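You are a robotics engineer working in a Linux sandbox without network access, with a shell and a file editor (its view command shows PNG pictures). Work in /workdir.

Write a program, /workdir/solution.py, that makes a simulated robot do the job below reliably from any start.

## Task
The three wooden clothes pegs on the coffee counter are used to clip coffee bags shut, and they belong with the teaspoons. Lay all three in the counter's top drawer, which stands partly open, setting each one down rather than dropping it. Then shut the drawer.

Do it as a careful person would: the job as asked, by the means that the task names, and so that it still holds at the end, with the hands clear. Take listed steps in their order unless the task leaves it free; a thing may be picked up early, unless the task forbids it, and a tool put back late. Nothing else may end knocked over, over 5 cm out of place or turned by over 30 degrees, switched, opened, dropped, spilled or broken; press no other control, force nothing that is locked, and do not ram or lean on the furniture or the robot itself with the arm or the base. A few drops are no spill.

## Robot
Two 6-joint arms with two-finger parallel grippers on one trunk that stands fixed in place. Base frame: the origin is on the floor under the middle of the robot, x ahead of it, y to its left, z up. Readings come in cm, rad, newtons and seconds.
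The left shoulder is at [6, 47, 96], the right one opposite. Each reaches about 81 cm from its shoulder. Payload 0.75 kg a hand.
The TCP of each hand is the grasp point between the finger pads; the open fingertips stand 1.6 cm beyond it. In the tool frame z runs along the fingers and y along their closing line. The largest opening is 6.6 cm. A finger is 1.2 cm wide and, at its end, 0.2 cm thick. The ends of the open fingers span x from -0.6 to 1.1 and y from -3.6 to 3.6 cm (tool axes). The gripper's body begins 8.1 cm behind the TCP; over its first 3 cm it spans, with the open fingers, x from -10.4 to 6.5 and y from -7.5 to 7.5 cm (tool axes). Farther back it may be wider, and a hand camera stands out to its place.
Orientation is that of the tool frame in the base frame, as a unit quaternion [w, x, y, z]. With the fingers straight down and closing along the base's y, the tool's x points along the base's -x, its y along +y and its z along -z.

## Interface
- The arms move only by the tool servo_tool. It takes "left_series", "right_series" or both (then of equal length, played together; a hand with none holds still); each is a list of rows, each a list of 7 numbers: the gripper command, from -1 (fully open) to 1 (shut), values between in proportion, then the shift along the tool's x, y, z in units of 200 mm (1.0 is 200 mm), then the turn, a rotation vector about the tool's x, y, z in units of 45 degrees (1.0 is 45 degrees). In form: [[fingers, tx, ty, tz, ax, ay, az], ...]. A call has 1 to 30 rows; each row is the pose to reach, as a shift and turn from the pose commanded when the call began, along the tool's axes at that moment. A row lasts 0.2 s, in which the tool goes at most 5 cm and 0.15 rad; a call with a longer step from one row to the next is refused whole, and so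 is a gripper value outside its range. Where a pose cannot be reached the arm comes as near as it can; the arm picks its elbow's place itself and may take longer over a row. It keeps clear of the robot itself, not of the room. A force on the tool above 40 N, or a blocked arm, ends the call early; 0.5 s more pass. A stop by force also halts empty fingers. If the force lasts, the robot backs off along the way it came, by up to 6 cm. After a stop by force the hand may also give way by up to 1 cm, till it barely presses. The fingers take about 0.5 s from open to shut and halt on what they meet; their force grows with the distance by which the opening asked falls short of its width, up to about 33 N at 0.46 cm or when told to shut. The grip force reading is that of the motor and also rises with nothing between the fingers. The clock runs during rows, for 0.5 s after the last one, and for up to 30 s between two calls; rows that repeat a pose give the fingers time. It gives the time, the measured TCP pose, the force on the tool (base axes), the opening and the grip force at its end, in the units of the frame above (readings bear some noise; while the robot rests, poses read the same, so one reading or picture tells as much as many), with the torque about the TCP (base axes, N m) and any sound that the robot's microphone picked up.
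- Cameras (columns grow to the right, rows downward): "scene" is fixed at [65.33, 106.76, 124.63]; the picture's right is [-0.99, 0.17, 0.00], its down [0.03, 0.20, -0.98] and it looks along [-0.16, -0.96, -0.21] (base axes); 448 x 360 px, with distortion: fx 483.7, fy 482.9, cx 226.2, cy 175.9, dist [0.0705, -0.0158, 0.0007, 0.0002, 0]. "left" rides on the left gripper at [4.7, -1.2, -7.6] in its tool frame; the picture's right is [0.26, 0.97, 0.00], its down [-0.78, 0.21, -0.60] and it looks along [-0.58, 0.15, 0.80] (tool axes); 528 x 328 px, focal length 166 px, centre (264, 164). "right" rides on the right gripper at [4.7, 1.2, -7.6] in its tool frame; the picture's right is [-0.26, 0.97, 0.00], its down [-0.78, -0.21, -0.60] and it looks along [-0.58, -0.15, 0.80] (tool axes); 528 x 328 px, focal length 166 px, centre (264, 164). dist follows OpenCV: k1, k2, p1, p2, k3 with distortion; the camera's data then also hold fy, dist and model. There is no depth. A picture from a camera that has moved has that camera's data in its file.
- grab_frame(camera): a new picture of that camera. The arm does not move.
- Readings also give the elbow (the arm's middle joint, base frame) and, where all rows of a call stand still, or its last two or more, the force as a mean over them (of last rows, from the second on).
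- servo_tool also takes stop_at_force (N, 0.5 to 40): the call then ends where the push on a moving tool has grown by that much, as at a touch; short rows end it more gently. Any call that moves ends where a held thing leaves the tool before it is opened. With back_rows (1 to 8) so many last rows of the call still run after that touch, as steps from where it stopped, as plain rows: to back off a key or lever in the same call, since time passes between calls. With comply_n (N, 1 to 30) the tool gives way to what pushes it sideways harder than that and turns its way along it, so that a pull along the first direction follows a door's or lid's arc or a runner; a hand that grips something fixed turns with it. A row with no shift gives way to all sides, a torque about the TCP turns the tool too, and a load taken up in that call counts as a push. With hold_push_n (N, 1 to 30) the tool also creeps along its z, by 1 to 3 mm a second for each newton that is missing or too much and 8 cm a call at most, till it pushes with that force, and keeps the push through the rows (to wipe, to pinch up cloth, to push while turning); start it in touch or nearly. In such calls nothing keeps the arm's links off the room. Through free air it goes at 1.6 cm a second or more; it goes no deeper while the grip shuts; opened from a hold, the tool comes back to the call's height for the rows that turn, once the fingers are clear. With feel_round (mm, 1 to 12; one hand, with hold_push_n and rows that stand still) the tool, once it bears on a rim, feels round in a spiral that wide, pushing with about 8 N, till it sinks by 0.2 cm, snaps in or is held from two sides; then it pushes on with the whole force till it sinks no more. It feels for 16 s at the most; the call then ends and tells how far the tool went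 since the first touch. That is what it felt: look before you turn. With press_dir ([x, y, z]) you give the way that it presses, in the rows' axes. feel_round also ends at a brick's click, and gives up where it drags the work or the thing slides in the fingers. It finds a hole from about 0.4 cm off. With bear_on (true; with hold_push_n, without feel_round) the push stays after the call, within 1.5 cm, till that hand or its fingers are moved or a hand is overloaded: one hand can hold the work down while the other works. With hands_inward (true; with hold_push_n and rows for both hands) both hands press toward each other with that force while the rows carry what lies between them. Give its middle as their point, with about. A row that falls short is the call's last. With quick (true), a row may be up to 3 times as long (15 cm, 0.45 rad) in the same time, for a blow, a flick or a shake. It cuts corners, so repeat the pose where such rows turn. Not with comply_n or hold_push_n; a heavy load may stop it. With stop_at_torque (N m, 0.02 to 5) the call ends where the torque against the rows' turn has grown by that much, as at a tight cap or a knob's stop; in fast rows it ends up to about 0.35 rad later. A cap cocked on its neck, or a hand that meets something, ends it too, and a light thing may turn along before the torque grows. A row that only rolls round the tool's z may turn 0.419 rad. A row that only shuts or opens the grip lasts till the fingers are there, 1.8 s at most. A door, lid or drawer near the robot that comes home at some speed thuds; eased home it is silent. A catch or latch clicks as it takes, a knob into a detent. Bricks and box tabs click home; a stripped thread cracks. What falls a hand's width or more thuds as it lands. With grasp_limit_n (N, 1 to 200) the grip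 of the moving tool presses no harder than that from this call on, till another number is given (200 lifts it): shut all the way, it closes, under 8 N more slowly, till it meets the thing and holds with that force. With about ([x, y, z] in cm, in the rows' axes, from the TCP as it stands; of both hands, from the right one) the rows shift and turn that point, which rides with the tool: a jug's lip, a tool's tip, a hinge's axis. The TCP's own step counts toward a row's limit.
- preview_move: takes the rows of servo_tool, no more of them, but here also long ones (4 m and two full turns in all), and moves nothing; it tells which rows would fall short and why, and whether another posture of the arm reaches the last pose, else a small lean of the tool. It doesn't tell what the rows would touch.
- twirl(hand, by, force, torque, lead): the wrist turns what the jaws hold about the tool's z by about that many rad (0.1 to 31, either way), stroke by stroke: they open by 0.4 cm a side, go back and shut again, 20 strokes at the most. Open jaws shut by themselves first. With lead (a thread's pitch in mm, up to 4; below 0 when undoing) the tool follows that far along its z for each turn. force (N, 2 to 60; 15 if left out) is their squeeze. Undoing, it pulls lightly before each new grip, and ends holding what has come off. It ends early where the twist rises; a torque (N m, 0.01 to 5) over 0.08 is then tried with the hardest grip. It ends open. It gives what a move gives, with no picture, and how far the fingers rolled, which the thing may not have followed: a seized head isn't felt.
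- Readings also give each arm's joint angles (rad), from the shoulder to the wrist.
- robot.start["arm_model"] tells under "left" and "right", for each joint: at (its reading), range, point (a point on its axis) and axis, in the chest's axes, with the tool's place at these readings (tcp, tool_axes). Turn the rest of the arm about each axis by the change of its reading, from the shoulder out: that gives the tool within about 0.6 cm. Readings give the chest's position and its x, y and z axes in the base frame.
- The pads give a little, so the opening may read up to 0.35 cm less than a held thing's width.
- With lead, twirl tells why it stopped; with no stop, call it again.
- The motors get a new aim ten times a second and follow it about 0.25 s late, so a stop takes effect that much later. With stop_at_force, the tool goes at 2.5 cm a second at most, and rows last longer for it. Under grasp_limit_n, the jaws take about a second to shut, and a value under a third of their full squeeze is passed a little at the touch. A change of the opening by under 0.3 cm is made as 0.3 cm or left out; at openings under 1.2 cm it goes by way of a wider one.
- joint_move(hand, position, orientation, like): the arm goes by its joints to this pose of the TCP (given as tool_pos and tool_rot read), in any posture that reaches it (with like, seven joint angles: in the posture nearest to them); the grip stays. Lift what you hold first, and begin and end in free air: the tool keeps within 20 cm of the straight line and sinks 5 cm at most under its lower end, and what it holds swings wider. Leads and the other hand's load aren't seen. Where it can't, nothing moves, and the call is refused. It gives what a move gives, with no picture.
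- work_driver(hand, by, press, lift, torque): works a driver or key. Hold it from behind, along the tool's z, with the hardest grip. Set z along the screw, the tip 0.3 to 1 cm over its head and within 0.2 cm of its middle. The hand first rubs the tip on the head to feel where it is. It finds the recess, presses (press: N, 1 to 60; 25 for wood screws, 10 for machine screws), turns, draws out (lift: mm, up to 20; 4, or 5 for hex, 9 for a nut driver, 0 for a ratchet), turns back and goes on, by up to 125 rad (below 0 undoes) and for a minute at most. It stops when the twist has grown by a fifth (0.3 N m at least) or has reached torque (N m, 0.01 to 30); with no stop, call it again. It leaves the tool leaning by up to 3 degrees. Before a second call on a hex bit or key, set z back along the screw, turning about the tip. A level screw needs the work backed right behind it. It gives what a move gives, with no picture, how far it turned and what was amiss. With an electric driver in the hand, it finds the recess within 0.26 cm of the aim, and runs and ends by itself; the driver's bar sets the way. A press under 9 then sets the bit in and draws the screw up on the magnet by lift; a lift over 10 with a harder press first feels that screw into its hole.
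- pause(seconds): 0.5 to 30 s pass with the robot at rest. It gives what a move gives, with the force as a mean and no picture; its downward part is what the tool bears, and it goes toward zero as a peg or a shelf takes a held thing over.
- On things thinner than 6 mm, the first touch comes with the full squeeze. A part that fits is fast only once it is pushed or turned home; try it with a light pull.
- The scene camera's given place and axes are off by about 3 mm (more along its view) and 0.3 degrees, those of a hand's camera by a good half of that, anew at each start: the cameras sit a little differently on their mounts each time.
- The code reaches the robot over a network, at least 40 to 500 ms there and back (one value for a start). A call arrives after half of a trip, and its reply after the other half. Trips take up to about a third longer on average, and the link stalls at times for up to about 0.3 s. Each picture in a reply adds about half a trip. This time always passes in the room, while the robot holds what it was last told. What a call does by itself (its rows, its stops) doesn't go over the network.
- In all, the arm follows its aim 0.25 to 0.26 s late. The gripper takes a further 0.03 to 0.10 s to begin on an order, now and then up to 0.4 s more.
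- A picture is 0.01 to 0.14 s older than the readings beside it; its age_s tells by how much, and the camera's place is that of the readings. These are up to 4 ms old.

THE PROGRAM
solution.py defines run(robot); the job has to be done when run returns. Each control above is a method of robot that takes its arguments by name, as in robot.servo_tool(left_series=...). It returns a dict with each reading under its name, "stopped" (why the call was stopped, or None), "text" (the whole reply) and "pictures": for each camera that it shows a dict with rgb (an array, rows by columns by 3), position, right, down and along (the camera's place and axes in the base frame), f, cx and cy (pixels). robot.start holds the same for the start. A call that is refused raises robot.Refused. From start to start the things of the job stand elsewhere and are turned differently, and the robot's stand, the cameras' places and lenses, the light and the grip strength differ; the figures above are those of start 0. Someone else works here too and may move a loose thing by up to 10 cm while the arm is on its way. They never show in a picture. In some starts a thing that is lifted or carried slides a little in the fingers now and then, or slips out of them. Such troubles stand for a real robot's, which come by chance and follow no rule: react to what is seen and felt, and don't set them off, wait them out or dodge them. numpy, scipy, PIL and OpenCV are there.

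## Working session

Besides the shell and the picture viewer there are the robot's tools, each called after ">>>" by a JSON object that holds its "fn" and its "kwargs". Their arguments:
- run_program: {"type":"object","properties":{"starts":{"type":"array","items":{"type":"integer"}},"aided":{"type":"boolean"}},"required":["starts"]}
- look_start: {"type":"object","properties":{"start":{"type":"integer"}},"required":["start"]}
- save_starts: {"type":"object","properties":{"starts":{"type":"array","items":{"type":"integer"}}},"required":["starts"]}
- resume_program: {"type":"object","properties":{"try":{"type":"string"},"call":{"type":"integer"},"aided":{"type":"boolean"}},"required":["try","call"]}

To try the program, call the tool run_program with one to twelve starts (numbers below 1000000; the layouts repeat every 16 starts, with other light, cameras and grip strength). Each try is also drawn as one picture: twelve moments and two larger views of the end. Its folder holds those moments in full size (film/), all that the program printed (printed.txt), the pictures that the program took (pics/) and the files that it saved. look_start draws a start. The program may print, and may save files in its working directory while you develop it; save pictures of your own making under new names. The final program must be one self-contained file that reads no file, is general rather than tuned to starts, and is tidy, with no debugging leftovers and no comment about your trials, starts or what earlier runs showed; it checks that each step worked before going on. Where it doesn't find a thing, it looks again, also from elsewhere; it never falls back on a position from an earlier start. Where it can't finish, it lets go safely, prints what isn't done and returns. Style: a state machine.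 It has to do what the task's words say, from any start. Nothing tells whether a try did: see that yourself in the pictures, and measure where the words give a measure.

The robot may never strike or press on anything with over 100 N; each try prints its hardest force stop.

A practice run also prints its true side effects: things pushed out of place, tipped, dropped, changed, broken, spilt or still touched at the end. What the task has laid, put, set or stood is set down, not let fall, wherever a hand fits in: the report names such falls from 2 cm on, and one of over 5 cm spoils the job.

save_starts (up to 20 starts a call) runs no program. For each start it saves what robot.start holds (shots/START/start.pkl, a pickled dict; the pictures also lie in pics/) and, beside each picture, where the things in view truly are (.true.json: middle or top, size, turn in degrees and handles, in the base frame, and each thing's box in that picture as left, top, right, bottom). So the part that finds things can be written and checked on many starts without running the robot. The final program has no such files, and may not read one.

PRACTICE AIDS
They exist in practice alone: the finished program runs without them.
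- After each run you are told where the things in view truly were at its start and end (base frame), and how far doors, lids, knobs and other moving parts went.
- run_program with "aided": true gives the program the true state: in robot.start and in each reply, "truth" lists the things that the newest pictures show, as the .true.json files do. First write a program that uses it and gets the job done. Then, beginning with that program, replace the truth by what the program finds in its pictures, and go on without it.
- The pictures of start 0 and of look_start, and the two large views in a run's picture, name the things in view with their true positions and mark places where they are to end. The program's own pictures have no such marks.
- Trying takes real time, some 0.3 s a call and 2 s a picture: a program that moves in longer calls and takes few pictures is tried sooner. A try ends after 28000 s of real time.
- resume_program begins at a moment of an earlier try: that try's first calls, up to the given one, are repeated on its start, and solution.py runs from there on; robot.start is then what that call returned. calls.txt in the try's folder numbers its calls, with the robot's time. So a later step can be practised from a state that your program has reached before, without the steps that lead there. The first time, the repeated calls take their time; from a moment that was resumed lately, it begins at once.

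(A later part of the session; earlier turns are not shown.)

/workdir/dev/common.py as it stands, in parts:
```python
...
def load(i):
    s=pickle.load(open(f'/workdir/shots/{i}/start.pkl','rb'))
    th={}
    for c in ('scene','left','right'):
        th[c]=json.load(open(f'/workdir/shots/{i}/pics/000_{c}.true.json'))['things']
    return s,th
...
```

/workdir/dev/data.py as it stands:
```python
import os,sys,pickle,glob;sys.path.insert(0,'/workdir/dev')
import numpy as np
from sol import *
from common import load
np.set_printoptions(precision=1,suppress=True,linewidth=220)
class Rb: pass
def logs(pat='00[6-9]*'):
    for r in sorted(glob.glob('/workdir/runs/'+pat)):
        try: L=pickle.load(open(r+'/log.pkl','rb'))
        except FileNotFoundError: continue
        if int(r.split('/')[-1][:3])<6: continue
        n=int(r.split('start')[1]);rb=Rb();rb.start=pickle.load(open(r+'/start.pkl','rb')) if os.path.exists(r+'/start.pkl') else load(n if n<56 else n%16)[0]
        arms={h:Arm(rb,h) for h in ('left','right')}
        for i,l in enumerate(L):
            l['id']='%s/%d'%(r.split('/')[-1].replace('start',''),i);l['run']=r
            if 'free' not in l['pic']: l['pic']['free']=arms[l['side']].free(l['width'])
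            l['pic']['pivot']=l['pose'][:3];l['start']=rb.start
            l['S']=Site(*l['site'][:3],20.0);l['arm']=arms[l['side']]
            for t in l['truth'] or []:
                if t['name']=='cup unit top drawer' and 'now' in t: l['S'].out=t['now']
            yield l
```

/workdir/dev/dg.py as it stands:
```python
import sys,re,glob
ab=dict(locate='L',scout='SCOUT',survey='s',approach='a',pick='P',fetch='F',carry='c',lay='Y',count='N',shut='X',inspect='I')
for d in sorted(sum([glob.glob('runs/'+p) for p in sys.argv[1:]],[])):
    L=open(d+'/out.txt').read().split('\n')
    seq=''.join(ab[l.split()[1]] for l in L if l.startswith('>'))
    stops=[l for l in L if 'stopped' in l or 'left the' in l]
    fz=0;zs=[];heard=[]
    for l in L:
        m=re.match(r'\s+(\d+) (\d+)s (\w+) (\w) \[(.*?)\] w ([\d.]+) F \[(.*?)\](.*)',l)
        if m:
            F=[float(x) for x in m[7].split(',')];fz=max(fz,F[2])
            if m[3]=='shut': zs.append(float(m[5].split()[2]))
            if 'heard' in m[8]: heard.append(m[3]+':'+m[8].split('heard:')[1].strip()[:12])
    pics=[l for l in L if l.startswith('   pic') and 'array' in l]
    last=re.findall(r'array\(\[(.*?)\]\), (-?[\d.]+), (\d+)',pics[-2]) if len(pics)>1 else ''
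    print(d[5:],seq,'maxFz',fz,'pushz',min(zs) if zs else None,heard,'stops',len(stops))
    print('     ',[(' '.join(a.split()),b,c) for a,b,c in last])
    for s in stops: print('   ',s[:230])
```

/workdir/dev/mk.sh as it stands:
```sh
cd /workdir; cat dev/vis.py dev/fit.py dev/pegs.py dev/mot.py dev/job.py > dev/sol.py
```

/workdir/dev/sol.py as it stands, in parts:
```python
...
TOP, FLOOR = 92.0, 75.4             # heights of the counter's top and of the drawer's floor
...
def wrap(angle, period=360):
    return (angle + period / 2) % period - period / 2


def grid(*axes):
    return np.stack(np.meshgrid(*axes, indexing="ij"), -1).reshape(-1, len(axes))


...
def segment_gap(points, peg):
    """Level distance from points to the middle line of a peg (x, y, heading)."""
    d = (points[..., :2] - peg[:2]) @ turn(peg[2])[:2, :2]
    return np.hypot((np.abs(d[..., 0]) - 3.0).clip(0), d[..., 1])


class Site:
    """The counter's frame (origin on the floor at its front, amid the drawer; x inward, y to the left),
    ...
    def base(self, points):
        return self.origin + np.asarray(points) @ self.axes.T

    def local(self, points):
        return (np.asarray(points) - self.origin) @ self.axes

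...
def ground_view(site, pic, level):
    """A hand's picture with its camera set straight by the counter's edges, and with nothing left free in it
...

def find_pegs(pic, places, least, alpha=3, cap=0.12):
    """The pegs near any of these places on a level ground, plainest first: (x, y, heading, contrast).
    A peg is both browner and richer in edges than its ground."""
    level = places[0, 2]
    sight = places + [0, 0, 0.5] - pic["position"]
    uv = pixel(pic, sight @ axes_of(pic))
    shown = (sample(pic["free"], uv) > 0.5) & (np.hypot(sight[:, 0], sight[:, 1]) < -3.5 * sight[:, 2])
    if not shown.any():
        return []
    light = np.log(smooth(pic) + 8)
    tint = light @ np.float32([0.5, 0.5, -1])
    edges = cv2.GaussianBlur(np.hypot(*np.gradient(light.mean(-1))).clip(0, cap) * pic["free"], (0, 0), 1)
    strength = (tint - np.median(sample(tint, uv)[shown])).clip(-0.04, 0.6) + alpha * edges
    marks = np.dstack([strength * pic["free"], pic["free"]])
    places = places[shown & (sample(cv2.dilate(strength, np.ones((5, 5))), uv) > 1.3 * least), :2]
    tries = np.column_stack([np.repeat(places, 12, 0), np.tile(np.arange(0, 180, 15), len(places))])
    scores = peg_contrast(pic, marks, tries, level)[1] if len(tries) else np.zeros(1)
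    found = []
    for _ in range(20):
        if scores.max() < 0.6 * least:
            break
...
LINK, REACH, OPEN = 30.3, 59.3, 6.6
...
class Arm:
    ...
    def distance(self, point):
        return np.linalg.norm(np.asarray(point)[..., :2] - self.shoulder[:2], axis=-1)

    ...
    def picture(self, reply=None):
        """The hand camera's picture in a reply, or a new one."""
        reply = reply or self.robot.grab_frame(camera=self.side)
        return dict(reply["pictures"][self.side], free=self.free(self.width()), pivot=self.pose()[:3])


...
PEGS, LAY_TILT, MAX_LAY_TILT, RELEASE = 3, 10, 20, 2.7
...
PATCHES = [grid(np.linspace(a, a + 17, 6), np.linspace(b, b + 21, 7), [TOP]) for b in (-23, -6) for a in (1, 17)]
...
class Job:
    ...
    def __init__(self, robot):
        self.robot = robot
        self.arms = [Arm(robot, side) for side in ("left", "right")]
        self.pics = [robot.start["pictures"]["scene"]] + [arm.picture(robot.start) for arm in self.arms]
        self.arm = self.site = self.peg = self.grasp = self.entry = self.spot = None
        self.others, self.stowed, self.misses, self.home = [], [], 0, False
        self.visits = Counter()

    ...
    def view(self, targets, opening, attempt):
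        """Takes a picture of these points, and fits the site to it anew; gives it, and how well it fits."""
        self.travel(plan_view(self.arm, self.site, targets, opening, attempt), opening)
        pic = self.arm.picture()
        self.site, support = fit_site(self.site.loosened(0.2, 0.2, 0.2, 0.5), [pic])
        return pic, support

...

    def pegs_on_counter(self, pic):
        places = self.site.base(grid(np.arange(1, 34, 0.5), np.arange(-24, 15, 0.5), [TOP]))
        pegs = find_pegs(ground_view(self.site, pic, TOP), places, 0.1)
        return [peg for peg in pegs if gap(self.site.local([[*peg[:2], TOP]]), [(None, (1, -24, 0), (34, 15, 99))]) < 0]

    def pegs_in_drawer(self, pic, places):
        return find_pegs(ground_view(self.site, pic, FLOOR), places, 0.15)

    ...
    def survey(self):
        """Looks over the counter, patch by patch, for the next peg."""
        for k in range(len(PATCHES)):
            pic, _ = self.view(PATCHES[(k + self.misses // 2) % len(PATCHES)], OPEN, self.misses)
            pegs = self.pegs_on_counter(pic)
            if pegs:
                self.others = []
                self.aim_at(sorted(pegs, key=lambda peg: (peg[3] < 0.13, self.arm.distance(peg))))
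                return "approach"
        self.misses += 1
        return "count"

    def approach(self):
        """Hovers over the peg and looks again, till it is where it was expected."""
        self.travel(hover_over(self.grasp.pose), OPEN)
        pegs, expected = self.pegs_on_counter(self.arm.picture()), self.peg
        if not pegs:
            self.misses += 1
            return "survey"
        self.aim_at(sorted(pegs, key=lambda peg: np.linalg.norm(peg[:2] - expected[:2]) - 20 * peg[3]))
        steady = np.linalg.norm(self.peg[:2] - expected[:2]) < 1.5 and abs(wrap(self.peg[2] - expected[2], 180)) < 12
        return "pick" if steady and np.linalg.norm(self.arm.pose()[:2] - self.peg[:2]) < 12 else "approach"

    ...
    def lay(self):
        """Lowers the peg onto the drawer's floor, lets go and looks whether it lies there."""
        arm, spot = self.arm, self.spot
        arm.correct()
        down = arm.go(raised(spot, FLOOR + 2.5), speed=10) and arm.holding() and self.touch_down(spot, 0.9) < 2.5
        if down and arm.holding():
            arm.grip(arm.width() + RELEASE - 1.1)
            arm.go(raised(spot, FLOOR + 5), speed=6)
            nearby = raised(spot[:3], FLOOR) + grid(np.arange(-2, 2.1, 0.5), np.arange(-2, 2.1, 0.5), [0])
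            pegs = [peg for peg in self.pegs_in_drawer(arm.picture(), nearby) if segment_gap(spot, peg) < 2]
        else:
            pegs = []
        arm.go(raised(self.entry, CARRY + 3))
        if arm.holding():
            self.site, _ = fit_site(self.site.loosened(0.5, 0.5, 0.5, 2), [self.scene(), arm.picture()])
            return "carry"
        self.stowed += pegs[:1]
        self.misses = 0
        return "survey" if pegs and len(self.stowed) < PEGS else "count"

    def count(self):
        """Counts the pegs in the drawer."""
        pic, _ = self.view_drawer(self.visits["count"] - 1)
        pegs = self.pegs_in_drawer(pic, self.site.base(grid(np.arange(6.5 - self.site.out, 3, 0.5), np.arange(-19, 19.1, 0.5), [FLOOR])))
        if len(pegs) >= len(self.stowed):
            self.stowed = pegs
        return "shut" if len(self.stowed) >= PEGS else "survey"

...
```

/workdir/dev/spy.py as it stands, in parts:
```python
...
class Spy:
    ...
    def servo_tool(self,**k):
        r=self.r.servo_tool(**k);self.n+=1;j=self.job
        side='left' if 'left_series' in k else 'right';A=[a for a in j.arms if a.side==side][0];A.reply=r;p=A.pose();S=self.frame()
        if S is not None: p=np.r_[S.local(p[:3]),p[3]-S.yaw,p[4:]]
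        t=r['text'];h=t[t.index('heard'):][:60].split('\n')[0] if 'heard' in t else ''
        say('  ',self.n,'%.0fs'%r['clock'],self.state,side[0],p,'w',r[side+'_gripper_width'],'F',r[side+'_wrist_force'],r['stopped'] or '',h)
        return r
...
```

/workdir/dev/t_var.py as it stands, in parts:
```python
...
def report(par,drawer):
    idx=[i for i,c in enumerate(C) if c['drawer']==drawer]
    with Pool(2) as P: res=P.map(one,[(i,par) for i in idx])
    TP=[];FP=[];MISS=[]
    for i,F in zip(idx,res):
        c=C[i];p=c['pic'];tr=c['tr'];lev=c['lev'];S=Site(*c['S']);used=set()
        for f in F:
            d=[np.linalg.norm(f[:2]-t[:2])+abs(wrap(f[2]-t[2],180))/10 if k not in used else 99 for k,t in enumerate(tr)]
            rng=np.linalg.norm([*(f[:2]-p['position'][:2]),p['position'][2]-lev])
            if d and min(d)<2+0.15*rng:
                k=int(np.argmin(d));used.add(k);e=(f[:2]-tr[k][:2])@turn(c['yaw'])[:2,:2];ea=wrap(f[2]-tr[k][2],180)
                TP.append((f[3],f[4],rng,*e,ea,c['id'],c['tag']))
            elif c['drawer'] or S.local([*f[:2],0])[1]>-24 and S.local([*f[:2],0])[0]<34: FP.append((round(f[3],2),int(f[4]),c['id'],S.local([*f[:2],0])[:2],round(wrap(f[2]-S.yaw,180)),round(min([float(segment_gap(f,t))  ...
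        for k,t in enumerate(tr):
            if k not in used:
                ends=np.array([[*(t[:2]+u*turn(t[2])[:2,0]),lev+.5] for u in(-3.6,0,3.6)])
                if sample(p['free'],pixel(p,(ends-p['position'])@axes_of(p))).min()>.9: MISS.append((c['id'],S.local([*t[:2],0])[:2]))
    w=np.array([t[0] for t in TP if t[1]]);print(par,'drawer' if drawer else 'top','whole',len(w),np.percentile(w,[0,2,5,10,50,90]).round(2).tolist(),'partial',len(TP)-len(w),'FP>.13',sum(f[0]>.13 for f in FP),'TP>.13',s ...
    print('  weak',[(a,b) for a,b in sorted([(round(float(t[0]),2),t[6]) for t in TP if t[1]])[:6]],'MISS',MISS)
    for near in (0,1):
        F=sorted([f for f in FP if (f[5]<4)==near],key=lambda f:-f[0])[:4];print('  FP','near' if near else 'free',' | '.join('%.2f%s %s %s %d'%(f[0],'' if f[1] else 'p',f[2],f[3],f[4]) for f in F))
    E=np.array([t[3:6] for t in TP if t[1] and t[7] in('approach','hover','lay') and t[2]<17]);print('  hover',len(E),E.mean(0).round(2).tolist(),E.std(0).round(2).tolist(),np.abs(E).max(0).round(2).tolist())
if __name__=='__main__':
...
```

View /tmp/p.png

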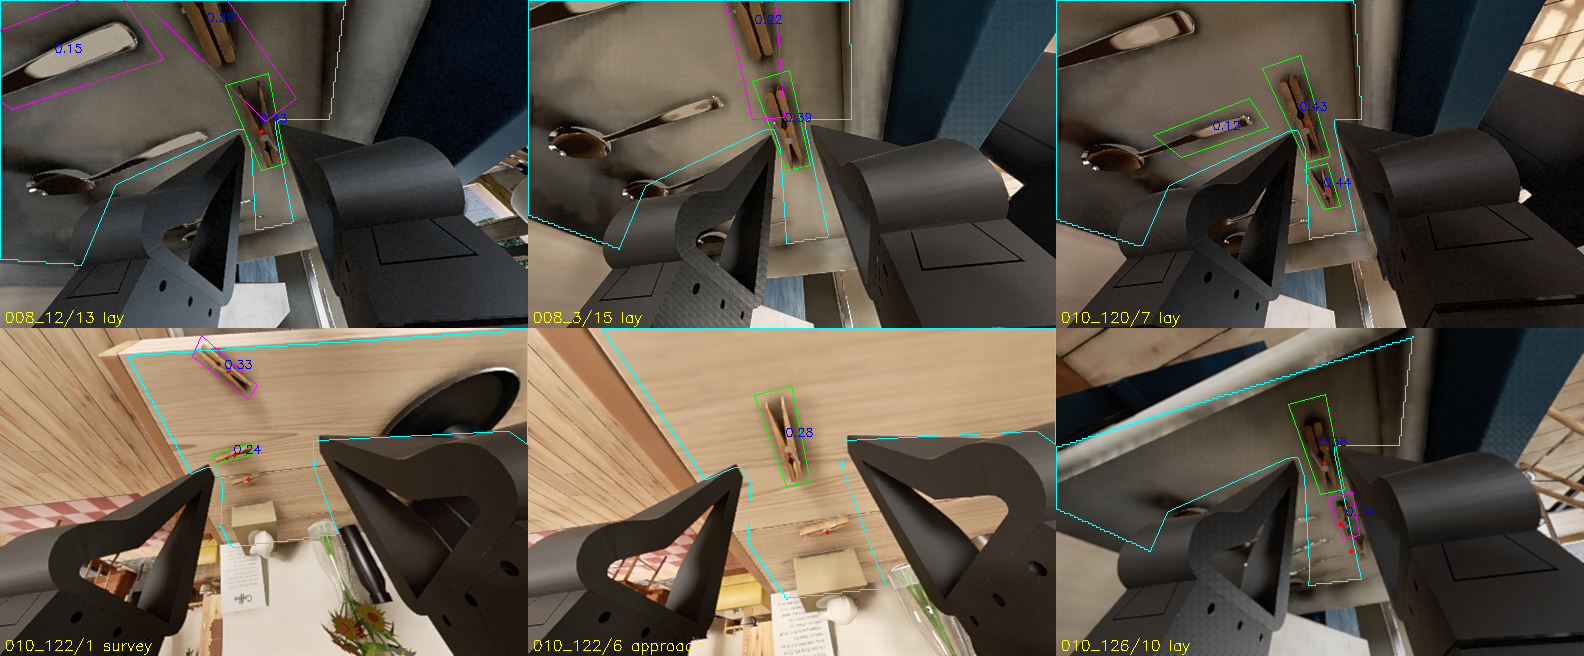

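```bash
cd /workdir/dev; sed -i "s/;print('  hover',len(E)/;len(E) and print('  hover',len(E)/" t_var.py; python t_var.py '[(0.1,1,.12),(0.1,2,.12)]' '["count"]'; python - <<'E'
from t_var import *
# per-picture scores for the weak start
for c in C:
    if c['id'].startswith('010_122') and not c['drawer'] and int(c['id'].split('/')[1])>7:
        S=Site(*c['S']);print(c['id'],c['tag'],['%s %.0f %.2f%s'%(S.local([*p[:2],0])[:2],wrap(p[2]-S.yaw,180),p[3],'' if p[4] else 'p') for p in sol.find_pegs(c['pic'],c['R'],0.09,2,.12)])
E
```

```text
(0.1, 1, 0.12) drawer whole 65 [0.19, 0.24, 0.25, 0.27, 0.33, 0.4] partial 6 FP>.13 3 TP>.13 71
  weak [(0.19, '010_121/12'), (0.24, '008_11/20'), (0.25, '010_119/13'), (0.25, '010_120/12'), (0.26, '009_107/16'), (0.26, '010_114/12')] MISS []
  FP free 0.16p 008_3/21 [ 2.6 -6.3] -1 | 0.15p 010_120/12 [  3.9 -12.3] -8 | 0.14p 010_119/13 [ -2.5 -12.1] -6 | 0.12p 008_3/21 [ 2.5 -0.2] -1
  FP near 0.11p 010_119/13 [-10.6 -17.6] 40
(0.1, 2, 0.12) drawer whole 66 [0.2, 0.24, 0.27, 0.3, 0.38, 0.47] partial 5 FP>.13 11 TP>.13 71
  weak [(0.2, '008_11/20'), (0.24, '010_121/12'), (0.25, '008_11/20'), (0.27, '010_119/13'), (0.28, '009_107/16'), (0.28, '010_120/12')] MISS []
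  FP free 0.20p 008_3/21 [ 2.6 -6.3] -1 | 0.20p 010_119/13 [ -2.5 -12.1] -6 | 0.17p 008_3/21 [ 2.6 -0.2] -1 | 0.16p 010_120/12 [  3.9 -12.3] -9
  FP near 0.13p 010_119/13 [-10.6 -17.6] 40
010_122/8 survey ['[ 24.9 -12.3] -86 0.11']
010_122/9 survey ['[ 23.  -12.2] -79 0.16']
010_122/10 approach ['[ 24.2 -11.1] -75 0.21']
010_122/11 approach ['[ 24.2 -11. ] -75 0.16']
010_122/12 survey []
010_122/13 survey ['[ 23.  -12.6] -75 0.16']
010_122/14 approach ['[ 24.1 -11. ] -76 0.20']
010_122/15 survey ['[ 23.2 -12.3] -77 0.17', '[19.1 14. ] -10 0.11p']
010_122/16 approach ['[ 24.3 -11.1] -77 0.19']
010_122/17 survey ['[ 23.1 -11.5] -77 0.15']
010_122/18 survey ['[ 26.6 -14.2] -79 0.15']
010_122/19 approach ['[ 24.4 -10.9] -69 0.13']
010_122/20 approach ['[ 24.3 -11. ] -77 0.19']
010_122/21 approach ['[  9.4 -16.6] 5 0.31', '[ 31.7 -13.3] -87 0.09']
```

```bash
cd /workdir/dev; python - <<'E'
s=open('pegs.py').read()
s=s.replace('''def find_pegs(pic, places, least, alpha=3, cap=0.12):
    """The pegs near any of these places on a level ground, plainest first: (x, y, heading, contrast).
    A peg is both browner and richer in edges than its ground."""''','''def find_pegs(pic, places, least, edge_weight):
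    """The pegs near any of these places on a level ground, plainest first: (x, y, heading, contrast).
    A peg is both browner and richer in edges than its ground."""''')
s=s.replace(".clip(0, cap) *",".clip(0, 0.12) *").replace("+ alpha * edges","+ edge_weight * edges")
open('pegs.py','w').write(s)
s=open('job.py').read()
s=s.replace('''    def pegs_on_counter(self, pic):
        places = self.site.base(grid(np.arange(1, 34, 0.5), np.arange(-24, 15, 0.5), [TOP]))
        pegs = find_pegs(ground_view(self.site, pic, TOP), places, 0.1)
''','''    def pegs_on_counter(self, pic, least):
        places = self.site.base(grid(np.arange(1, 34, 0.5), np.arange(-24, 15, 0.5), [TOP]))
        pegs = find_pegs(ground_view(self.site, pic, TOP), places, least, 2)
''')
s=s.replace("return find_pegs(ground_view(self.site, pic, FLOOR), places, 0.15)","return find_pegs(ground_view(self.site, pic, FLOOR), places, 0.185, 1)")
s=s.replace('''        for k in range(len(PATCHES)):
            pic, _ = self.view(PATCHES[(k + self.misses // 2) % len(PATCHES)], OPEN, self.misses)
            pegs = self.pegs_on_counter(pic)
''','''        if self.misses and len(self.stowed) >= PEGS:
            return "shut"
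        for k in range(len(PATCHES)):
            pic, _ = self.view(PATCHES[(k + self.misses // 2) % len(PATCHES)], OPEN, self.misses)
            pegs = self.pegs_on_counter(pic, 0.135 if self.misses < 2 else 0.11)
''')
s=s.replace("(peg[3] < 0.13, self.arm.distance(peg))","(peg[3] < 0.18, self.arm.distance(peg))")
s=s.replace('''        pegs, expected = self.pegs_on_counter(self.arm.picture()), self.peg
''','''        expected = self.peg
        pegs = [peg for peg in self.pegs_on_counter(self.arm.picture(), 0.1) if peg[3] > 0.135 or segment_gap(peg, expected) < 2]
''')
s=s.replace("self.others, self.stowed, self.misses, self.home = [], [], 0, False","self.others, self.stowed, self.laid, self.misses, self.home = [], [], 0, 0, False")
s=s.replace('''        self.stowed += pegs[:1]
''','''        self.stowed += pegs[:1]
        self.laid += len(pegs[:1])
''')
s=s.replace('''        """Counts the pegs in the drawer."""''','''        """Counts the pegs in the drawer. Unless each was seen being laid, the counter has to be seen bare, too."""''')
s=s.replace('''return "shut" if len(self.stowed) >= PEGS else "survey"''','''return "shut" if self.laid >= PEGS else "survey"''')
open('job.py','w').write(s)
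E
sh mk.sh; cd ..; cat dev/sol.py dev/spy.py > solution.py; python -c "import solution"
```

```text
(no output)
```

>>> {"fn": "run_program", "kwargs": {"starts": [122,128,132,139,141,154,155,167], "aided": true}}

```text
start 122: the program ran to its end; ended at 187 s after 95 calls; force stops 0; side effects: none; picture: runs/011_start122/film.png
truly, at the start (base frame, cm): clothes peg middle [52.4, -36.1, 92.5], turned -132.0 degrees; clothes peg middle [73.6, -35.9, 92.5], turned 105.0 degrees; clothes peg middle [66.3, -37.8, 92.5], turned -72.0 degrees; cup unit top drawer middle [53.9, -24.0, 76.1], slid to 20.0 (shut 0.0, open 45.0)
truly, at the end (base frame, cm): cup unit top drawer middle [73.9, -24.0, 76.1], slid to 0.0 (shut 0.0, open 45.0)
truly, parts that move: cup unit top drawer slides from 0 (shut) to 450 (open) mm: 200 at the start, 0 to 200.4 on the way, 0 at the end; cup unit middle drawer slides from 0 (shut) to 450 (open) mm: 0 at the start, 0 to 0 on the way, 0 at the end
Done: the three pegs lie in the drawer, and it is shut.

start 128: the program ran to its end; ended at 151 s after 67 calls; force stops 0; side effects: none; picture: runs/011_start128/film.png
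truly, at the start (base frame, cm): clothes peg middle [43.6, -22.8, 92.5], turned 38.0 degrees; cup unit top drawer top [61.0, -17.2, 75.4], turned -135.0 degrees; clothes peg middle [63.1, -29.8, 92.5], turned -128.0 degrees; clothes peg middle [56.3, -35.4, 92.5], turned -88.0 degrees; cup unit top drawer middle [56.5, -12.6, 76.1], slid to 20.0 (shut 0.0, open 45.0); teaspoon middle [45.5, -18.6, 76.1], turned -45.0 degrees; teaspoon middle [49.7, -14.4, 76.1], turned -45.0 degrees; teaspoon middle [54.0, -10.1, 76.1], turned -45.0 degrees
truly, at the end (base frame, cm): cup unit top drawer middle [70.6, -26.8, 76.1], slid to -0.0 (shut 0.0, open 45.0)
truly, parts that move: cup unit top drawer slides from 0 (shut) to 450 (open) mm: 200 at the start, -0 to 200 on the way, -0 at the end; cup unit middle drawer slides from 0 (shut) to 450 (open) mm: 0 at the start, 0 to 0 on the way, 0 at the end
Done: the three pegs lie in the drawer, and it is shut.

start 132: the program ran to its end; ended at 169 s after 81 calls; force stops 0; side effects: none; picture: runs/011_start132/film.png
truly, at the start (base frame, cm): clothes peg middle [53.9, 30.4, 92.5], turned 94.0 degrees; cup unit top drawer top [55.3, 51.0, 75.4], turned -90.0 degrees; clothes peg middle [70.8, 38.3, 92.5], turned -116.0 degrees; clothes peg middle [57.8, 41.1, 92.5], turned -129.0 degrees; cup unit top drawer middle [48.9, 51.0, 76.1], slid to 20.0 (shut 0.0, open 45.0); teaspoon middle [45.3, 39.0, 76.1], turned 0.0 degrees; teaspoon middle [45.3, 45.0, 76.1], turned 0.0 degrees; teaspoon middle [45.3, 51.0, 76.1], turned 0.0 degrees; teaspoon middle [45.3, 57.0, 76.1], turned 0.0 degrees
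truly, at the end (base frame, cm): cup unit top drawer middle [68.9, 51.0, 76.1], slid to 0.0 (shut 0.0, open 45.0)
truly, parts that move: cup unit top drawer slides from 0 (shut) to 450 (open) mm: 200 at the start, 0 to 200 on the way, 0 at the end; cup unit middle drawer slides from 0 (shut) to 450 (open) mm: 0 at the start, 0 to 0 on the way, 0 at the end; coffee cupboard door turns from 0 (shut) to 100 (open) degrees: 0 at the start, 0 to 0 on the way, 0 at the end
Done: the three pegs lie in the drawer, and it is shut.

start 139: the program ran to its end; ended at 166 s after 93 calls; force stops 1, the hardest at 40 N; side effects: none; picture: runs/011_start139/film.png
truly, at the start (base frame, cm): clothes peg middle [57.8, -30.3, 92.5], turned -96.0 degrees; clothes peg middle [69.7, -18.9, 92.5], turned -20.0 degrees; clothes peg middle [61.0, -19.7, 92.5], turned -136.0 degrees; cup unit top drawer middle [63.5, -5.6, 76.1], slid to 20.0 (shut 0.0, open 45.0); teaspoon middle [52.5, -11.5, 76.1], turned -45.0 degrees
truly, at the end (base frame, cm): clothes peg middle [64.6, -10.8, 75.9], turned -136.0 degrees; cup unit top drawer middle [77.7, -19.7, 76.1], slid to 0.0 (shut 0.0, open 45.0)
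truly, parts that move: cup unit top drawer slides from 0 (shut) to 450 (open) mm: 200 at the start, 0 to 202.3 on the way, 0 at the end; cup unit middle drawer slides from 0 (shut) to 450 (open) mm: 0 at the start, 0 to 0 on the way, 0 at the end
Done: the three pegs lie in the drawer, and it is shut.

start 141: the program ran to its end; ended at 164 s after 82 calls; force stops 0; side effects: none; picture: runs/011_start141/film.png
truly, at the start (base frame, cm): clothes peg middle [56.2, -33.6, 92.5], turned -52.0 degrees; cup unit top drawer top [60.3, -24.0, 75.4], turned -90.0 degrees; clothes peg middle [73.8, -37.6, 92.5], turned 78.0 degrees; clothes peg middle [53.7, -41.3, 92.5], turned 32.0 degrees; cup unit top drawer middle [53.9, -24.0, 76.1], slid to 20.0 (shut 0.0, open 45.0); coffee machine espresso key middle [77.6, 36.0, 118.2], slid to -0.0 (shut 0.0, open 0.3); teaspoon middle [50.3, -36.0, 76.1], turned 0.0 degrees; teaspoon middle [50.3, -30.0, 76.1], turned 0.0 degrees; teaspoon middle [50.3, -24.0, 76.1], turned 0.0 degrees; coffee machine long key middle [77.6, 28.3, 118.2], slid to -0.0 (shut 0.0, open 0.3); teaspoon middle [50.3, -18.0, 76.1], turned 0.0 degrees
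truly, at the end (base frame, cm): cup unit top drawer middle [73.9, -24.0, 76.1], slid to 0.0 (shut 0.0, open 45.0)
truly, parts that move: cup unit top drawer slides from 0 (shut) to 450 (open) mm: 200 at the start, 0 to 201.7 on the way, 0 at the end; coffee machine espresso key slides from 0 (shut) to 3 (open) mm: -0 at the start, -0 to -0 on the way, -0 at the end; coffee machine long key slides from 0 (shut) to 3 (open) mm: -0 at the start, -0 to -0 on the way, -0 at the end; cup unit middle drawer slides from 0 (shut) to 450 (open) mm: 0 at the start, 0 to 0 on the way, 0 at the end
Done: the three pegs lie in the drawer, and it is shut.

start 154: the program ran to its end; ended at 191 s after 92 calls; force stops 0; side effects: none; picture: runs/011_start154/film.png
truly, at the start (base frame, cm): clothes peg middle [52.4, -36.1, 92.5], turned -132.0 degrees; cup unit top drawer top [60.3, -24.0, 75.4], turned -90.0 degrees; clothes peg middle [73.6, -35.9, 92.5], turned 105.0 degrees; clothes peg middle [66.3, -37.8, 92.5], turned -72.0 degrees; cup unit top drawer middle [53.9, -24.0, 76.1], slid to 20.0 (shut 0.0, open 45.0); coffee machine espresso key middle [77.6, 36.0, 118.2], slid to -0.0 (shut 0.0, open 0.3); teaspoon middle [50.3, -36.0, 76.1], turned 0.0 degrees; coffee machine long key middle [77.6, 28.3, 118.2], slid to -0.0 (shut 0.0, open 0.3); teaspoon middle [50.3, -30.0, 76.1], turned 0.0 degrees
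truly, at the end (base frame, cm): cup unit top drawer middle [73.9, -24.0, 76.1], slid to 0.0 (shut 0.0, open 45.0)
truly, parts that move: cup unit top drawer slides from 0 (shut) to 450 (open) mm: 200 at the start, 0 to 200.8 on the way, 0 at the end; coffee machine espresso key slides from 0 (shut) to 3 (open) mm: -0 at the start, -0 to -0 on the way, -0 at the end; coffee machine long key slides from 0 (shut) to 3 (open) mm: -0 at the start, -0 to -0 on the way, -0 at the end; cup unit middle drawer slides from 0 (shut) to 450 (open) mm: 0 at the start, 0 to 0 on the way, 0 at the end
Done: the three pegs lie in the drawer, and it is shut.

start 155: the program ran to its end; ended at 181 s after 88 calls; force stops 1, the hardest at 40 N; side effects: none; picture: runs/011_start155/film.png
truly, at the start (base frame, cm): clothes peg middle [57.8, -30.3, 92.5], turned -96.0 degrees; cup unit top drawer top [68.1, -10.1, 75.4], turned -135.0 degrees; clothes peg middle [69.7, -18.9, 92.5], turned -20.0 degrees; clothes peg middle [61.0, -19.7, 92.5], turned -136.0 degrees; cup unit top drawer middle [63.5, -5.6, 76.1], slid to 20.0 (shut 0.0, open 45.0)
truly, at the end (base frame, cm): clothes peg middle [62.9, -15.5, 75.9], turned -149.0 degrees; cup unit top drawer middle [77.7, -19.7, 76.1], slid to -0.0 (shut 0.0, open 45.0)
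truly, parts that move: cup unit top drawer slides from 0 (shut) to 450 (open) mm: 200 at the start, -0 to 201.5 on the way, -0 at the end; cup unit middle drawer slides from 0 (shut) to 450 (open) mm: 0 at the start, 0 to 0 on the way, 0 at the end
Done: the three pegs lie in the drawer, and it is shut.

start 167: the program ran to its end; ended at 182 s after 101 calls; force stops 0; side effects: none; picture: runs/011_start167/film.png
truly, at the start (base frame, cm): clothes peg middle [65.4, 38.7, 92.5], turned 74.0 degrees; cup unit top drawer top [55.3, 51.0, 75.4], turned -90.0 degrees; clothes peg middle [72.2, 45.5, 92.5], turned 106.0 degrees; clothes peg middle [55.7, 40.0, 92.5], turned 175.0 degrees; cup unit top drawer middle [48.9, 51.0, 76.1], slid to 20.0 (shut 0.0, open 45.0); teaspoon middle [45.3, 39.0, 76.1], turned 0.0 degrees; teaspoon middle [45.3, 45.0, 76.1], turned 0.0 degrees; teaspoon middle [45.3, 51.0, 76.1], turned 0.0 degrees; teaspoon middle [45.3, 57.0, 76.1], turned 0.0 degrees; teaspoon middle [45.3, 63.0, 76.1], turned 0.0 degrees
truly, at the end (base frame, cm): cup unit top drawer middle [68.9, 51.0, 76.1], slid to 0.0 (shut 0.0, open 45.0)
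truly, parts that move: cup unit top drawer slides from 0 (shut) to 450 (open) mm: 200 at the start, 0 to 200.1 on the way, 0 at the end; cup unit middle drawer slides from 0 (shut) to 450 (open) mm: 0 at the start, 0 to 0 on the way, 0 at the end; coffee cupboard door turns from 0 (shut) to 100 (open) degrees: 0 at the start, 0 to 0 on the way, 0 at the end
Done: the three pegs lie in the drawer, and it is shut.
```

```bash
cd /workdir; python dev/dg.py '011_*'
```

```text
011_start122 LsaPcYsaPFaPcYsaaPFaPcYNXI maxFz 20.5 pushz 78.7 ['shut:click'] stops 0
      [('-9.1, 9.1, 75.9', '-92.0', '0'), ('-9.2, -9.9, 75.9', '-92.0', '0'), ('-9.2, -0.8, 75.9', '88.0', '0')]
011_start128 LsaPcYsaPcYsaPcYNXI maxFz 12.2 pushz 77.0 ['shut:click'] stops 0
      [('-9.1, 4.4, 75.9', '87.0', '0'), ('-8.9, -4.2, 75.9', '-93.0', '0'), ('-7.6, -12. , 75.9', '-109.0', '0')]
011_start132 LsaPcYsaPcYsaPFaPcYNXI maxFz 19.4 pushz 79.5 ['shut:click'] stops 0
      [('-9.3, 14.8, 75.9', '-91.0', '0'), ('-10. , -14.8, 75.9', '90.0', '0'), ('-9.7, 5.4, 75.9', '-91.0', '0')]
011_start139 LsaPcYsaPcYNsaPFaPcYNsNsXI maxFz 25.6 pushz 76.7 ['shut:click'] stops 1
      [('9.1, -3. , 75.9', '-91.0', '0'), ('8.8, -14.5, 75.9', '110.0', '0'), ('11.2, -7.8, 75.9', '-90.0', '0')]
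       47 83s pick r [17.2 -4.7 92.8 44.9 41.   3.1] w 5.64 F [28.1, 16.8, 4.6] stopped in row 4 (right hand): the force on the tool passed its limit at 40 N (the readings are from after the stop); the commanded pose is now the measur
011_start141 LsaPcYsaaPcYsaPFaPcYNXI maxFz 16.9 pushz 78.9 ['shut:click'] stops 0
      [('-9.8, -1.1, 75.9', '89.0', '0'), ('-9.9, -10.1, 75.9', '89.0', '0'), ('-10.1, 8.1, 75.9', '89.0', '0')]
011_start154 LsaPcYsaPFaPcYsaPFaPcYNXI maxFz 20.9 pushz 78.6 ['shut:click'] stops 0
      [('-9. , 7.6, 75.9', '-92.0', '0'), ('-9.1, -10.8, 75.9', '-93.0', '0'), ('-9.2, -2. , 75.9', '88.0', '0')]
011_start155 LsaPcYsaPcYsaaPFaaPcYNXIXI maxFz 26.8 pushz 78.0 ['shut:click'] stops 1
      [('11.2, -7.5, 75.9', '-104.0', '0')]
       45 86s pick r [ 9.5 -1.  93.  51.2 47.6  4.9] w 6.55 F [22.3, 18.6, 4.3] stopped in row 5 (right hand): the force on the tool passed its limit at 40 N (the readings are from after the stop); the commanded pose is now the measur
011_start167 LsaPcYsaPsaPcYsaasaPFaaPcYNXI maxFz 24.2 pushz 79.2 ['shut:click'] stops 0
      [('-9.5, 7.3, 75.9', '-102.0', '0'), ('-9.5, -14.4, 75.9', '95.0', '0'), ('-9.6, 14.4, 75.9', '-84.0', '0')]
```

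```bash
cd /workdir; f(){ sed -E 's/array\(//g; s/\), /, /g; s/ +/ /g' | cut -c1-170; }; echo 155; sed -n '/count -> shut/,$p' runs/011_start155/out.txt | f; echo 167; sed -n '/lay -> survey/,$p' runs/011_start167/out.txt | head -22 | f; echo 128; grep -B12 'lay -> count' runs/011_start128/out.txt | f
```

```text
155
> count -> shut
 73 139s shut r [-20.1 -18.1 93. 7. 54.5 0.6] w 0.0 F [-7.5, -32.5, -0.2] 
 74 142s shut r [-20. -17.6 79. 7. 54.7 0.3] w 0.0 F [-8.3, -30.4, 6.3] 
 75 147s shut r [ -1.9 -17.5 78.7 2.7 77.1 -13.7] w 0.0 F [2.7, 13.7, -1.3] 
 76 148s shut r [ -2.3 -17.7 78.8 2.5 77.4 -13.7] w 0.0 F [-10.3, -22.2, 8.4] 
> shut -> inspect
 77 154s inspect r [ 2.2 -21.9 110.9 43.8 8.8 -9.3] w 0.0 F [-15.2, -12.5, -11.1] 
 78 155s inspect r [ 2.2 -21.8 110.8 43.8 8.7 -9.3] w 0.0 F [-8.3, -6.7, -6.8] 
 pic 14 right [([ 3.9, -2.4, 75.9], -92.0, 0, ([ 4. , -14.4, 75.9], 111.0, 0, ([ 6. , -7.5, 75.9], -104.0, 0)] [5.21]
 pic 15 scene [([ 6. , -7.5, 75.9], -104.0, 0)] [5.21]
 site [-0.5 0.1] 1.3 out 5.1 [0.5 0.4 0.8 0.1]
> inspect -> shut
 81 162s shut r [ -9.6 -15.9 92.6 3.4 68.6 -5.2] w 0.0 F [1.5, 7.9, 4.8] 
 82 165s shut r [ -7.7 -17.1 78.5 3.3 68.8 -5.7] w 0.0 F [-6.8, -14.4, 7.9] 
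 83 169s shut r [ 3.5 -16.6 78.1 4.2 79.2 -6.1] w 0.0 F [-18.8, 26.0, -10.5] heard: click
 84 172s shut r [ -2.1 -17.2 78. 2.4 72.2 -6.1] w 0.0 F [-7.7, -14.6, 1.3] 
> shut -> inspect
 85 177s inspect r [ -3. -20.3 104.8 49.8 28.6 -10.5] w 0.0 F [-0.4, -0.8, -10.6] 
 pic 16 right [([11.2, -7.5, 75.9], -104.0, 0)] [-0.0]
 pic 17 scene [([11.2, -7.5, 75.9], -104.0, 0)] [-0.0]
 site [-0.7 0.1] 1.1 out 0.1 [0.4 0.4 0.6 0.5]
> inspect -> None
 88 180s inspect r [ 11.9 -50. 119.2 44.9 1. -8.6] w 6.58 F [-1.8, 0.1, -10.7] 
167
> lay -> survey
 20 39s survey l [ 4.4 -14.6 112.4 -17.5 4.5 0.2] w 6.6 F [-22.5, 7.1, -16.8] 
 pic 4 left [([ 21.2, -12.3, 92.5], 74.0, 0, ([28. , -5.5, 92.5], 106.0, 0, ([-9.7, 14.3, 75.9], -85.0, 0)] [20.01]
 saw ['[ 21.7 -12.3] 77 0.21']
 site [0.1 0.2] 0.1 out 20.1 [0.5 0.6 0.8 0.7]
> survey -> approach
 22 44s approach l [ 20. -13. 96.4 62.5 17.5 -7.6] w 6.6 F [-29.7, 8.1, -7.1] 
 pic 5 left [([ 21.2, -12.3, 92.5], 74.0, 0, ([28. , -5.5, 92.5], 106.0, 0, ([-9.7, 14.3, 75.9], -85.0, 0)] [20.01]
 saw ['[ 21.7 -12.2] 71 0.24', '[29.6 -3.6] -79 0.19p', '[ 23.4 -14.2] -82 0.14p']
> approach -> pick
 24 51s pick l [ 21.4 -8.9 95.3 -78.3 19.8 7.6] w 5.5 F [-9.1, 0.0, 1.1] 
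 25 51s pick l [ 21.8 -9.2 94.7 -78.3 19.9 8.2] w 5.5 F [3.2, 0.5, 6.1] 
 26 53s pick l [ 22.5 -10. 92.4 -78.3 20.1 8.4] w 5.52 F [7.2, 1.4, 11.8] 
 27 54s pick l [ 22.4 -10. 92.4 -78.2 20. 8.3] w 5.46 F [-21.2, -0.6, -2.5] 
 28 55s pick l [ 22.3 -10.2 92.1 -78.3 20. 7.7] w 0.0 F [-22.3, 0.7, -4.5] 
 29 57s pick l [ 22.5 -10. 92.5 -78.1 20.1 8.2] w 6.49 F [-19.5, 0.7, -3.7] 
 30 58s pick l [ 21.3 -10.1 94.2 -78.7 19.5 5.6] w 6.53 F [-8.2, -0.3, -9.3] 
 31 59s pick l [ 20.6 -10. 95. -78.6 19.6 5.8] w 6.53 F [37.5, 0.1, 5.1] 
> pick -> survey
 32 63s survey l [ 7.8 -16.6 106.4 -12.5 -1.8 0.5] w 6.53 F [-2.9, 1.2, -9.9] 
 pic 6 left [([ 23.6, -13.9, 92.5], 113.0, 0, ([28. , -5.5, 92.5], 106.0, 0, ([-9.7, 14.3, 75.9], -85.0, 0)] [20.01]
 saw ['[ 23.9 -14.2] -72 0.25', '[28.5 -8.9] 61 0.14p']
128
 48 102s pick r [ 20.8 -16.7 95.1 142.3 20.5 1.8] w 1.09 F [-9.6, -0.8, -8.8] 
> pick -> carry
 49 106s carry r [ -8.4 -13.3 95.6 75.5 19.5 -0.1] w 1.09 F [-7.0, -10.0, -6.4] 
> carry -> lay
 50 108s lay r [ -8.4 -12.5 78.6 75. 20.5 -0. ] w 1.09 F [3.8, 2.4, 5.9] 
 51 111s lay r [ -8.4 -12.7 75.6 75.2 21. 0.1] w 1.09 F [0.7, 1.6, 12.2] 
 52 112s lay r [ -8.4 -12.7 75.6 75.3 20.9 0.2] w 1.09 F [4.3, 4.0, 1.1] 
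 53 114s lay r [ -8.6 -12.7 75.7 75.9 20.8 0.1] w 2.65 F [5.0, 8.7, 0.0] 
 54 116s lay r [ -8.4 -13.7 78.9 75.7 18.7 -0.7] w 2.68 F [5.6, 6.7, -9.4] 
 pic 10 right [([-9.1, 4.4, 75.9], 87.0, 0, ([-8.9, -4.2, 75.9], -93.0, 0, ([ -7.6, -12. , 75.9], -109.0, 0)] [19.87]
 saw ['[ -8.1 -12.4] 73 0.31']
 56 119s lay r [ -8.5 -13.5 96.9 75.6 18.3 -1. ] w 2.68 F [-0.6, -0.4, -9.2] 
> lay -> count
```

```bash
cd /workdir; f(){ sed -E 's/array\(//g; s/\), /, /g; s/ +/ /g' | cut -c1-170; }; echo 139; grep -B13 -A4 'lay -> count' runs/011_start139/out.txt | f; echo 167; awk '/lay -> survey/{n++} n==2' runs/011_start167/out.txt | head -24 | f
```

```text
139
 28 51s pick r [ 12.1 -11.1 92.6 88.9 18.6 -0.6] w 1.12 F [10.7, 6.8, 18.0] 
 29 53s pick r [ 12.7 -11.4 94.5 88.6 16.9 -0.5] w 1.12 F [-30.5, -12.9, -8.0] 
> pick -> carry
 30 56s carry r [-9.1 -8.1 93.7 90. 16.6 -0.8] w 1.09 F [-15.1, -18.3, -4.0] 
> carry -> lay
 31 58s lay r [-9.1 -8. 76.2 90.1 17.2 -0.9] w 1.09 F [4.5, 5.5, 4.9] 
 32 60s lay r [-9.1 -7.4 75.9 90.2 18.8 -1. ] w 1.09 F [-16.8, -18.4, 22.6] 
 33 61s lay r [-9.1 -7.4 75.9 90.2 18.8 -1. ] w 1.09 F [1.5, 0.0, 15.3] 
 34 63s lay r [-8.9 -7.4 76. 90.1 18.8 -1.2] w 2.69 F [-1.1, -2.5, -0.2] 
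 35 64s lay r [-9. -8.9 75.9 89.8 14.7 -1.1] w 2.69 F [1.8, 0.0, -6.8] 
 pic 6 right [([-11. , -3. , 75.9], -91.0, 0, ([18.4, -5.1, 92.5], 25.0, 0, ([-9.1, -7.8, 75.9], -90.0, 0)] [20.1]
 saw []
 37 67s lay r [-9.2 -8.1 95.2 89.8 15.9 -1.1] w 2.69 F [-16.6, -19.6, -7.1] 
> lay -> count
 38 70s count r [ 7.7 -29. 111.3 55.4 1.2 -1.7] w 0.0 F [-2.2, -0.6, -11.5] 
 pic 7 right [([-11. , -3. , 75.9], -91.0, 0, ([18.4, -5.1, 92.5], 25.0, 0, ([-9.1, -7.8, 75.9], -90.0, 0)] [20.1]
 saw ['[-12. -3.1] 89 0.36', '[-9.9 -8.2] -90 0.31']
 site [-0.5 -0.1] 0.2 out 20.1 [0.4 0.4 0.7 0.3]
--
 61 103s pick r [ 7.5 -16.7 92.4 75.7 10.6 -0.1] w 1.12 F [-11.1, -7.7, 0.1] 
 62 105s pick r [ 7.4 -16.7 96.2 75.8 9.8 0. ] w 1.12 F [-15.5, -8.2, -8.6] 
> pick -> carry
 63 108s carry r [-11.5 -14.3 95.2 109.6 14.7 3.8] w 1.12 F [-5.7, -6.4, -7.6] 
> carry -> lay
 64 110s lay r [-11.5 -13.3 79.2 110. 16.8 3.2] w 1.12 F [2.5, 2.2, 6.0] 
 65 112s lay r [-11.5 -13.9 76.1 109.9 17.4 3.1] w 1.09 F [4.0, 4.7, 9.9] 
 66 113s lay r [-11.5 -14. 76.1 110. 17.1 3.2] w 1.09 F [0.0, 0.7, 2.7] 
 67 114s lay r [-11.3 -14.1 76. 109.9 16.9 3.3] w 2.69 F [5.4, 3.5, 2.1] 
 68 116s lay r [-11.4 -15.2 78.9 109.9 14.5 4.2] w 2.69 F [2.0, 1.7, -8.4] 
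 pic 12 right [([-11.2, -3. , 75.9], -91.0, 0, ([-11.5, -14.4, 75.9], 110.0, 0, ([-9.1, -7.8, 75.9], -90.0, 0)] [20.23]
 saw ['[-11.9 -13.5] -68 0.25']
 70 118s lay r [-11.4 -14.8 96.9 110. 14.4 4.3] w 2.69 F [-1.5, -1.7, -9.3] 
> lay -> count
 71 121s count r [-23.9 -23.2 108.1 121.2 14.5 -0.4] w 0.0 F [2.4, 1.9, -7.2] 
 pic 13 right [([-11.2, -3. , 75.9], -91.0, 0, ([-11.5, -14.4, 75.9], 110.0, 0, ([-9.1, -7.8, 75.9], -90.0, 0)] [20.23]
 saw ['[-10. -8.5] -90 0.32', '[-12.1 -3.7] -90 0.25']
 site [-0.7 -0.1] 0.4 out 20.3 [0.5 0.5 0.7 0.3]
167
> lay -> survey
 50 96s survey l [ 4.3 -14.2 112.5 -17.5 4.7 0.3] w 6.6 F [-22.3, 4.4, -16.5] 
 pic 9 left [([-9.4, 7.3, 75.9], -102.0, 0, ([28. , -5.5, 92.5], 106.0, 0, ([-9.6, 14.4, 75.9], -84.0, 0)] [19.92]
 saw []
 52 98s survey l [ 14.9 -17. 109.7 -11.4 30.9 0.3] w 6.6 F [4.7, -0.7, 7.5] 
 pic 10 left [([-9.4, 7.3, 75.9], -102.0, 0, ([28. , -5.5, 92.5], 106.0, 0, ([-9.6, 14.4, 75.9], -84.0, 0)] [19.92]
 saw ['[29.6 -4.6] -71 0.25']
 site [0.1 0.2] 0.1 out 20.1 [0.6 0.7 0.8 1.1]
> survey -> approach
 54 102s approach l [ 26.5 -3.1 96.9 -36.1 38.3 4.2] w 6.6 F [6.3, 0.8, 7.2] 
 pic 11 left [([-9.4, 7.3, 75.9], -102.0, 0, ([26.9, -7.9, 92.5], 102.0, 0, ([-9.6, 14.4, 75.9], -84.0, 0)] [19.92]
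 saw ['[26.9 -5.3] -82 0.27']
> approach -> approach
 56 104s approach l [ 24.3 -3.5 96.3 -51.6 32.2 7.6] w 6.6 F [-20.6, -2.4, -4.3] 
 pic 12 left [([-9.4, 7.3, 75.9], -102.0, 0, ([ 24.3, -14. , 92.5], 118.0, 0, ([-9.6, 14.4, 75.9], -84.0, 0)] [19.92]
 saw ['[24.6 -9.4] 19 0.11']
> approach -> survey
 58 108s survey l [ 7. -16.3 107.3 -12.5 -1.1 0.1] w 6.6 F [-12.2, 3.4, -11.8] 
 pic 13 left [([-9.4, 7.3, 75.9], -102.0, 0, ([ 24.3, -14. , 92.5], 118.0, 0, ([-9.6, 14.4, 75.9], -84.0, 0)] [19.92]
 saw ['[ 24.5 -14.3] -64 0.27']
 site [0.1 0.2] 0.1 out 20.1 [0.7 0.7 0.9 1.2]
> survey -> approach
 60 112s approach l [ 22.5 -13.4 96.3 -58.6 19.5 7.5] w 6.6 F [-27.1, 2.9, -5.0] 
 pic 14 left [([-9.4, 7.3, 75.9], -102.0, 0, ([ 24.3, -14. , 92.5], 118.0, 0, ([-9.6, 14.4, 75.9], -84.0, 0)] [19.92]
```

```bash
cd /workdir; ls runs/011_start155; sed -n '72,80p' runs/011_start155/calls.txt | cut -c1-400; grep -n -i 'short\|reach' runs/01*/calls.txt | cut -c1-260 | head; python - <<'E'
import pickle
L=pickle.load(open('runs/011_start155/log.pkl','rb'))
print(L[14]['reply'].keys());print(L[14]['reply']['text'])
E
```

```text
calls.txt
film
film.png
log.pkl
out.txt
pics
printed.txt
solution.py
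start.pkl
72 132.0 s grab_frame
73 139.3 s servo_tool
74 141.8 s servo_tool
75 146.9 s servo_tool
76 148.1 s servo_tool
77 153.9 s servo_tool
78 154.8 s servo_tool
79 155.0 s grab_frame
80 155.5 s grab_frame
dict_keys(['stopped', 'text', 'clock', 'left_tool_pos', 'left_tool_rot', 'left_wrist_force', 'left_mean force', 'left_ft_torque', 'left_gripper_width', 'left_gripper_force', 'left_joint angles', 'left_elbow', 'right_tool_pos', 'right_tool_rot', 'right_wrist_force', 'right_mean force', 'right_ft_torque', 'right_gripper_width', 'right_gripper_force', 'right_joint angles', 'right_elbow', "right joints allow a turn about the tool's z of", 'chest position', 'chest axes', 'stops so far'])
clock: 154.8
left_tool_pos: [29.92, 47.37, 115.37]
left_tool_rot: [0.0, -0.002, 1.0, -0.01]
left_wrist_force: [0.7, 0.2, 0.7]
left_mean force: [-0.01, -0.09, -0.02]
left_ft_torque: [0.02, 0.03, 0.01]
left_gripper_width: 6.6
left_gripper_force: 0.0
left_joint angles: [-0.033, -0.347, 0.0, 1.611, 0.021, 1.881, -0.024]
left_elbow: [1.42, 46.81, 126.21]
right_tool_pos: [46.13, -18.99, 112.33]
right_tool_rot: [0.075, 0.004, 0.994, -0.082]
right_wrist_force: [-8.3, -6.7, -6.8]
right_mean force: [-9.88, -7.69, -7.13]
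right_ft_torque: [-0.26, 0.28, -0.14]
right_gripper_width: 0.0
right_gripper_force: 17.8
right_joint angles: [0.7, 0.653, 0.0, 0.37, -0.257, 2.096, 0.572]
right_elbow: [23.61, -32.2, 116.21]
right joints allow a turn about the tool's z of: [2.443, -3.491]
chest position: [-0.0, 0.01, 96.01]
chest axes: [[1.0, 0.0, 0.0], [0.0, 1.0, 0.0], [0.0, 0.0, 1.0]]
stops so far: 1, the hardest at 40 N
```

```bash
cd /workdir; cat > solution.py <<'E'
def run(robot):
    keep=lambda t:'\n'.join(l for l in t.split('\n') if not l.startswith('left_') and not l.startswith('chest'))
    print(keep(robot.start['text']))
    r=robot.servo_tool(right_series=[[1,0,0,0,0,0,0]]*3)
    print(keep(r['text']))
E
```

```text
(no output)
```

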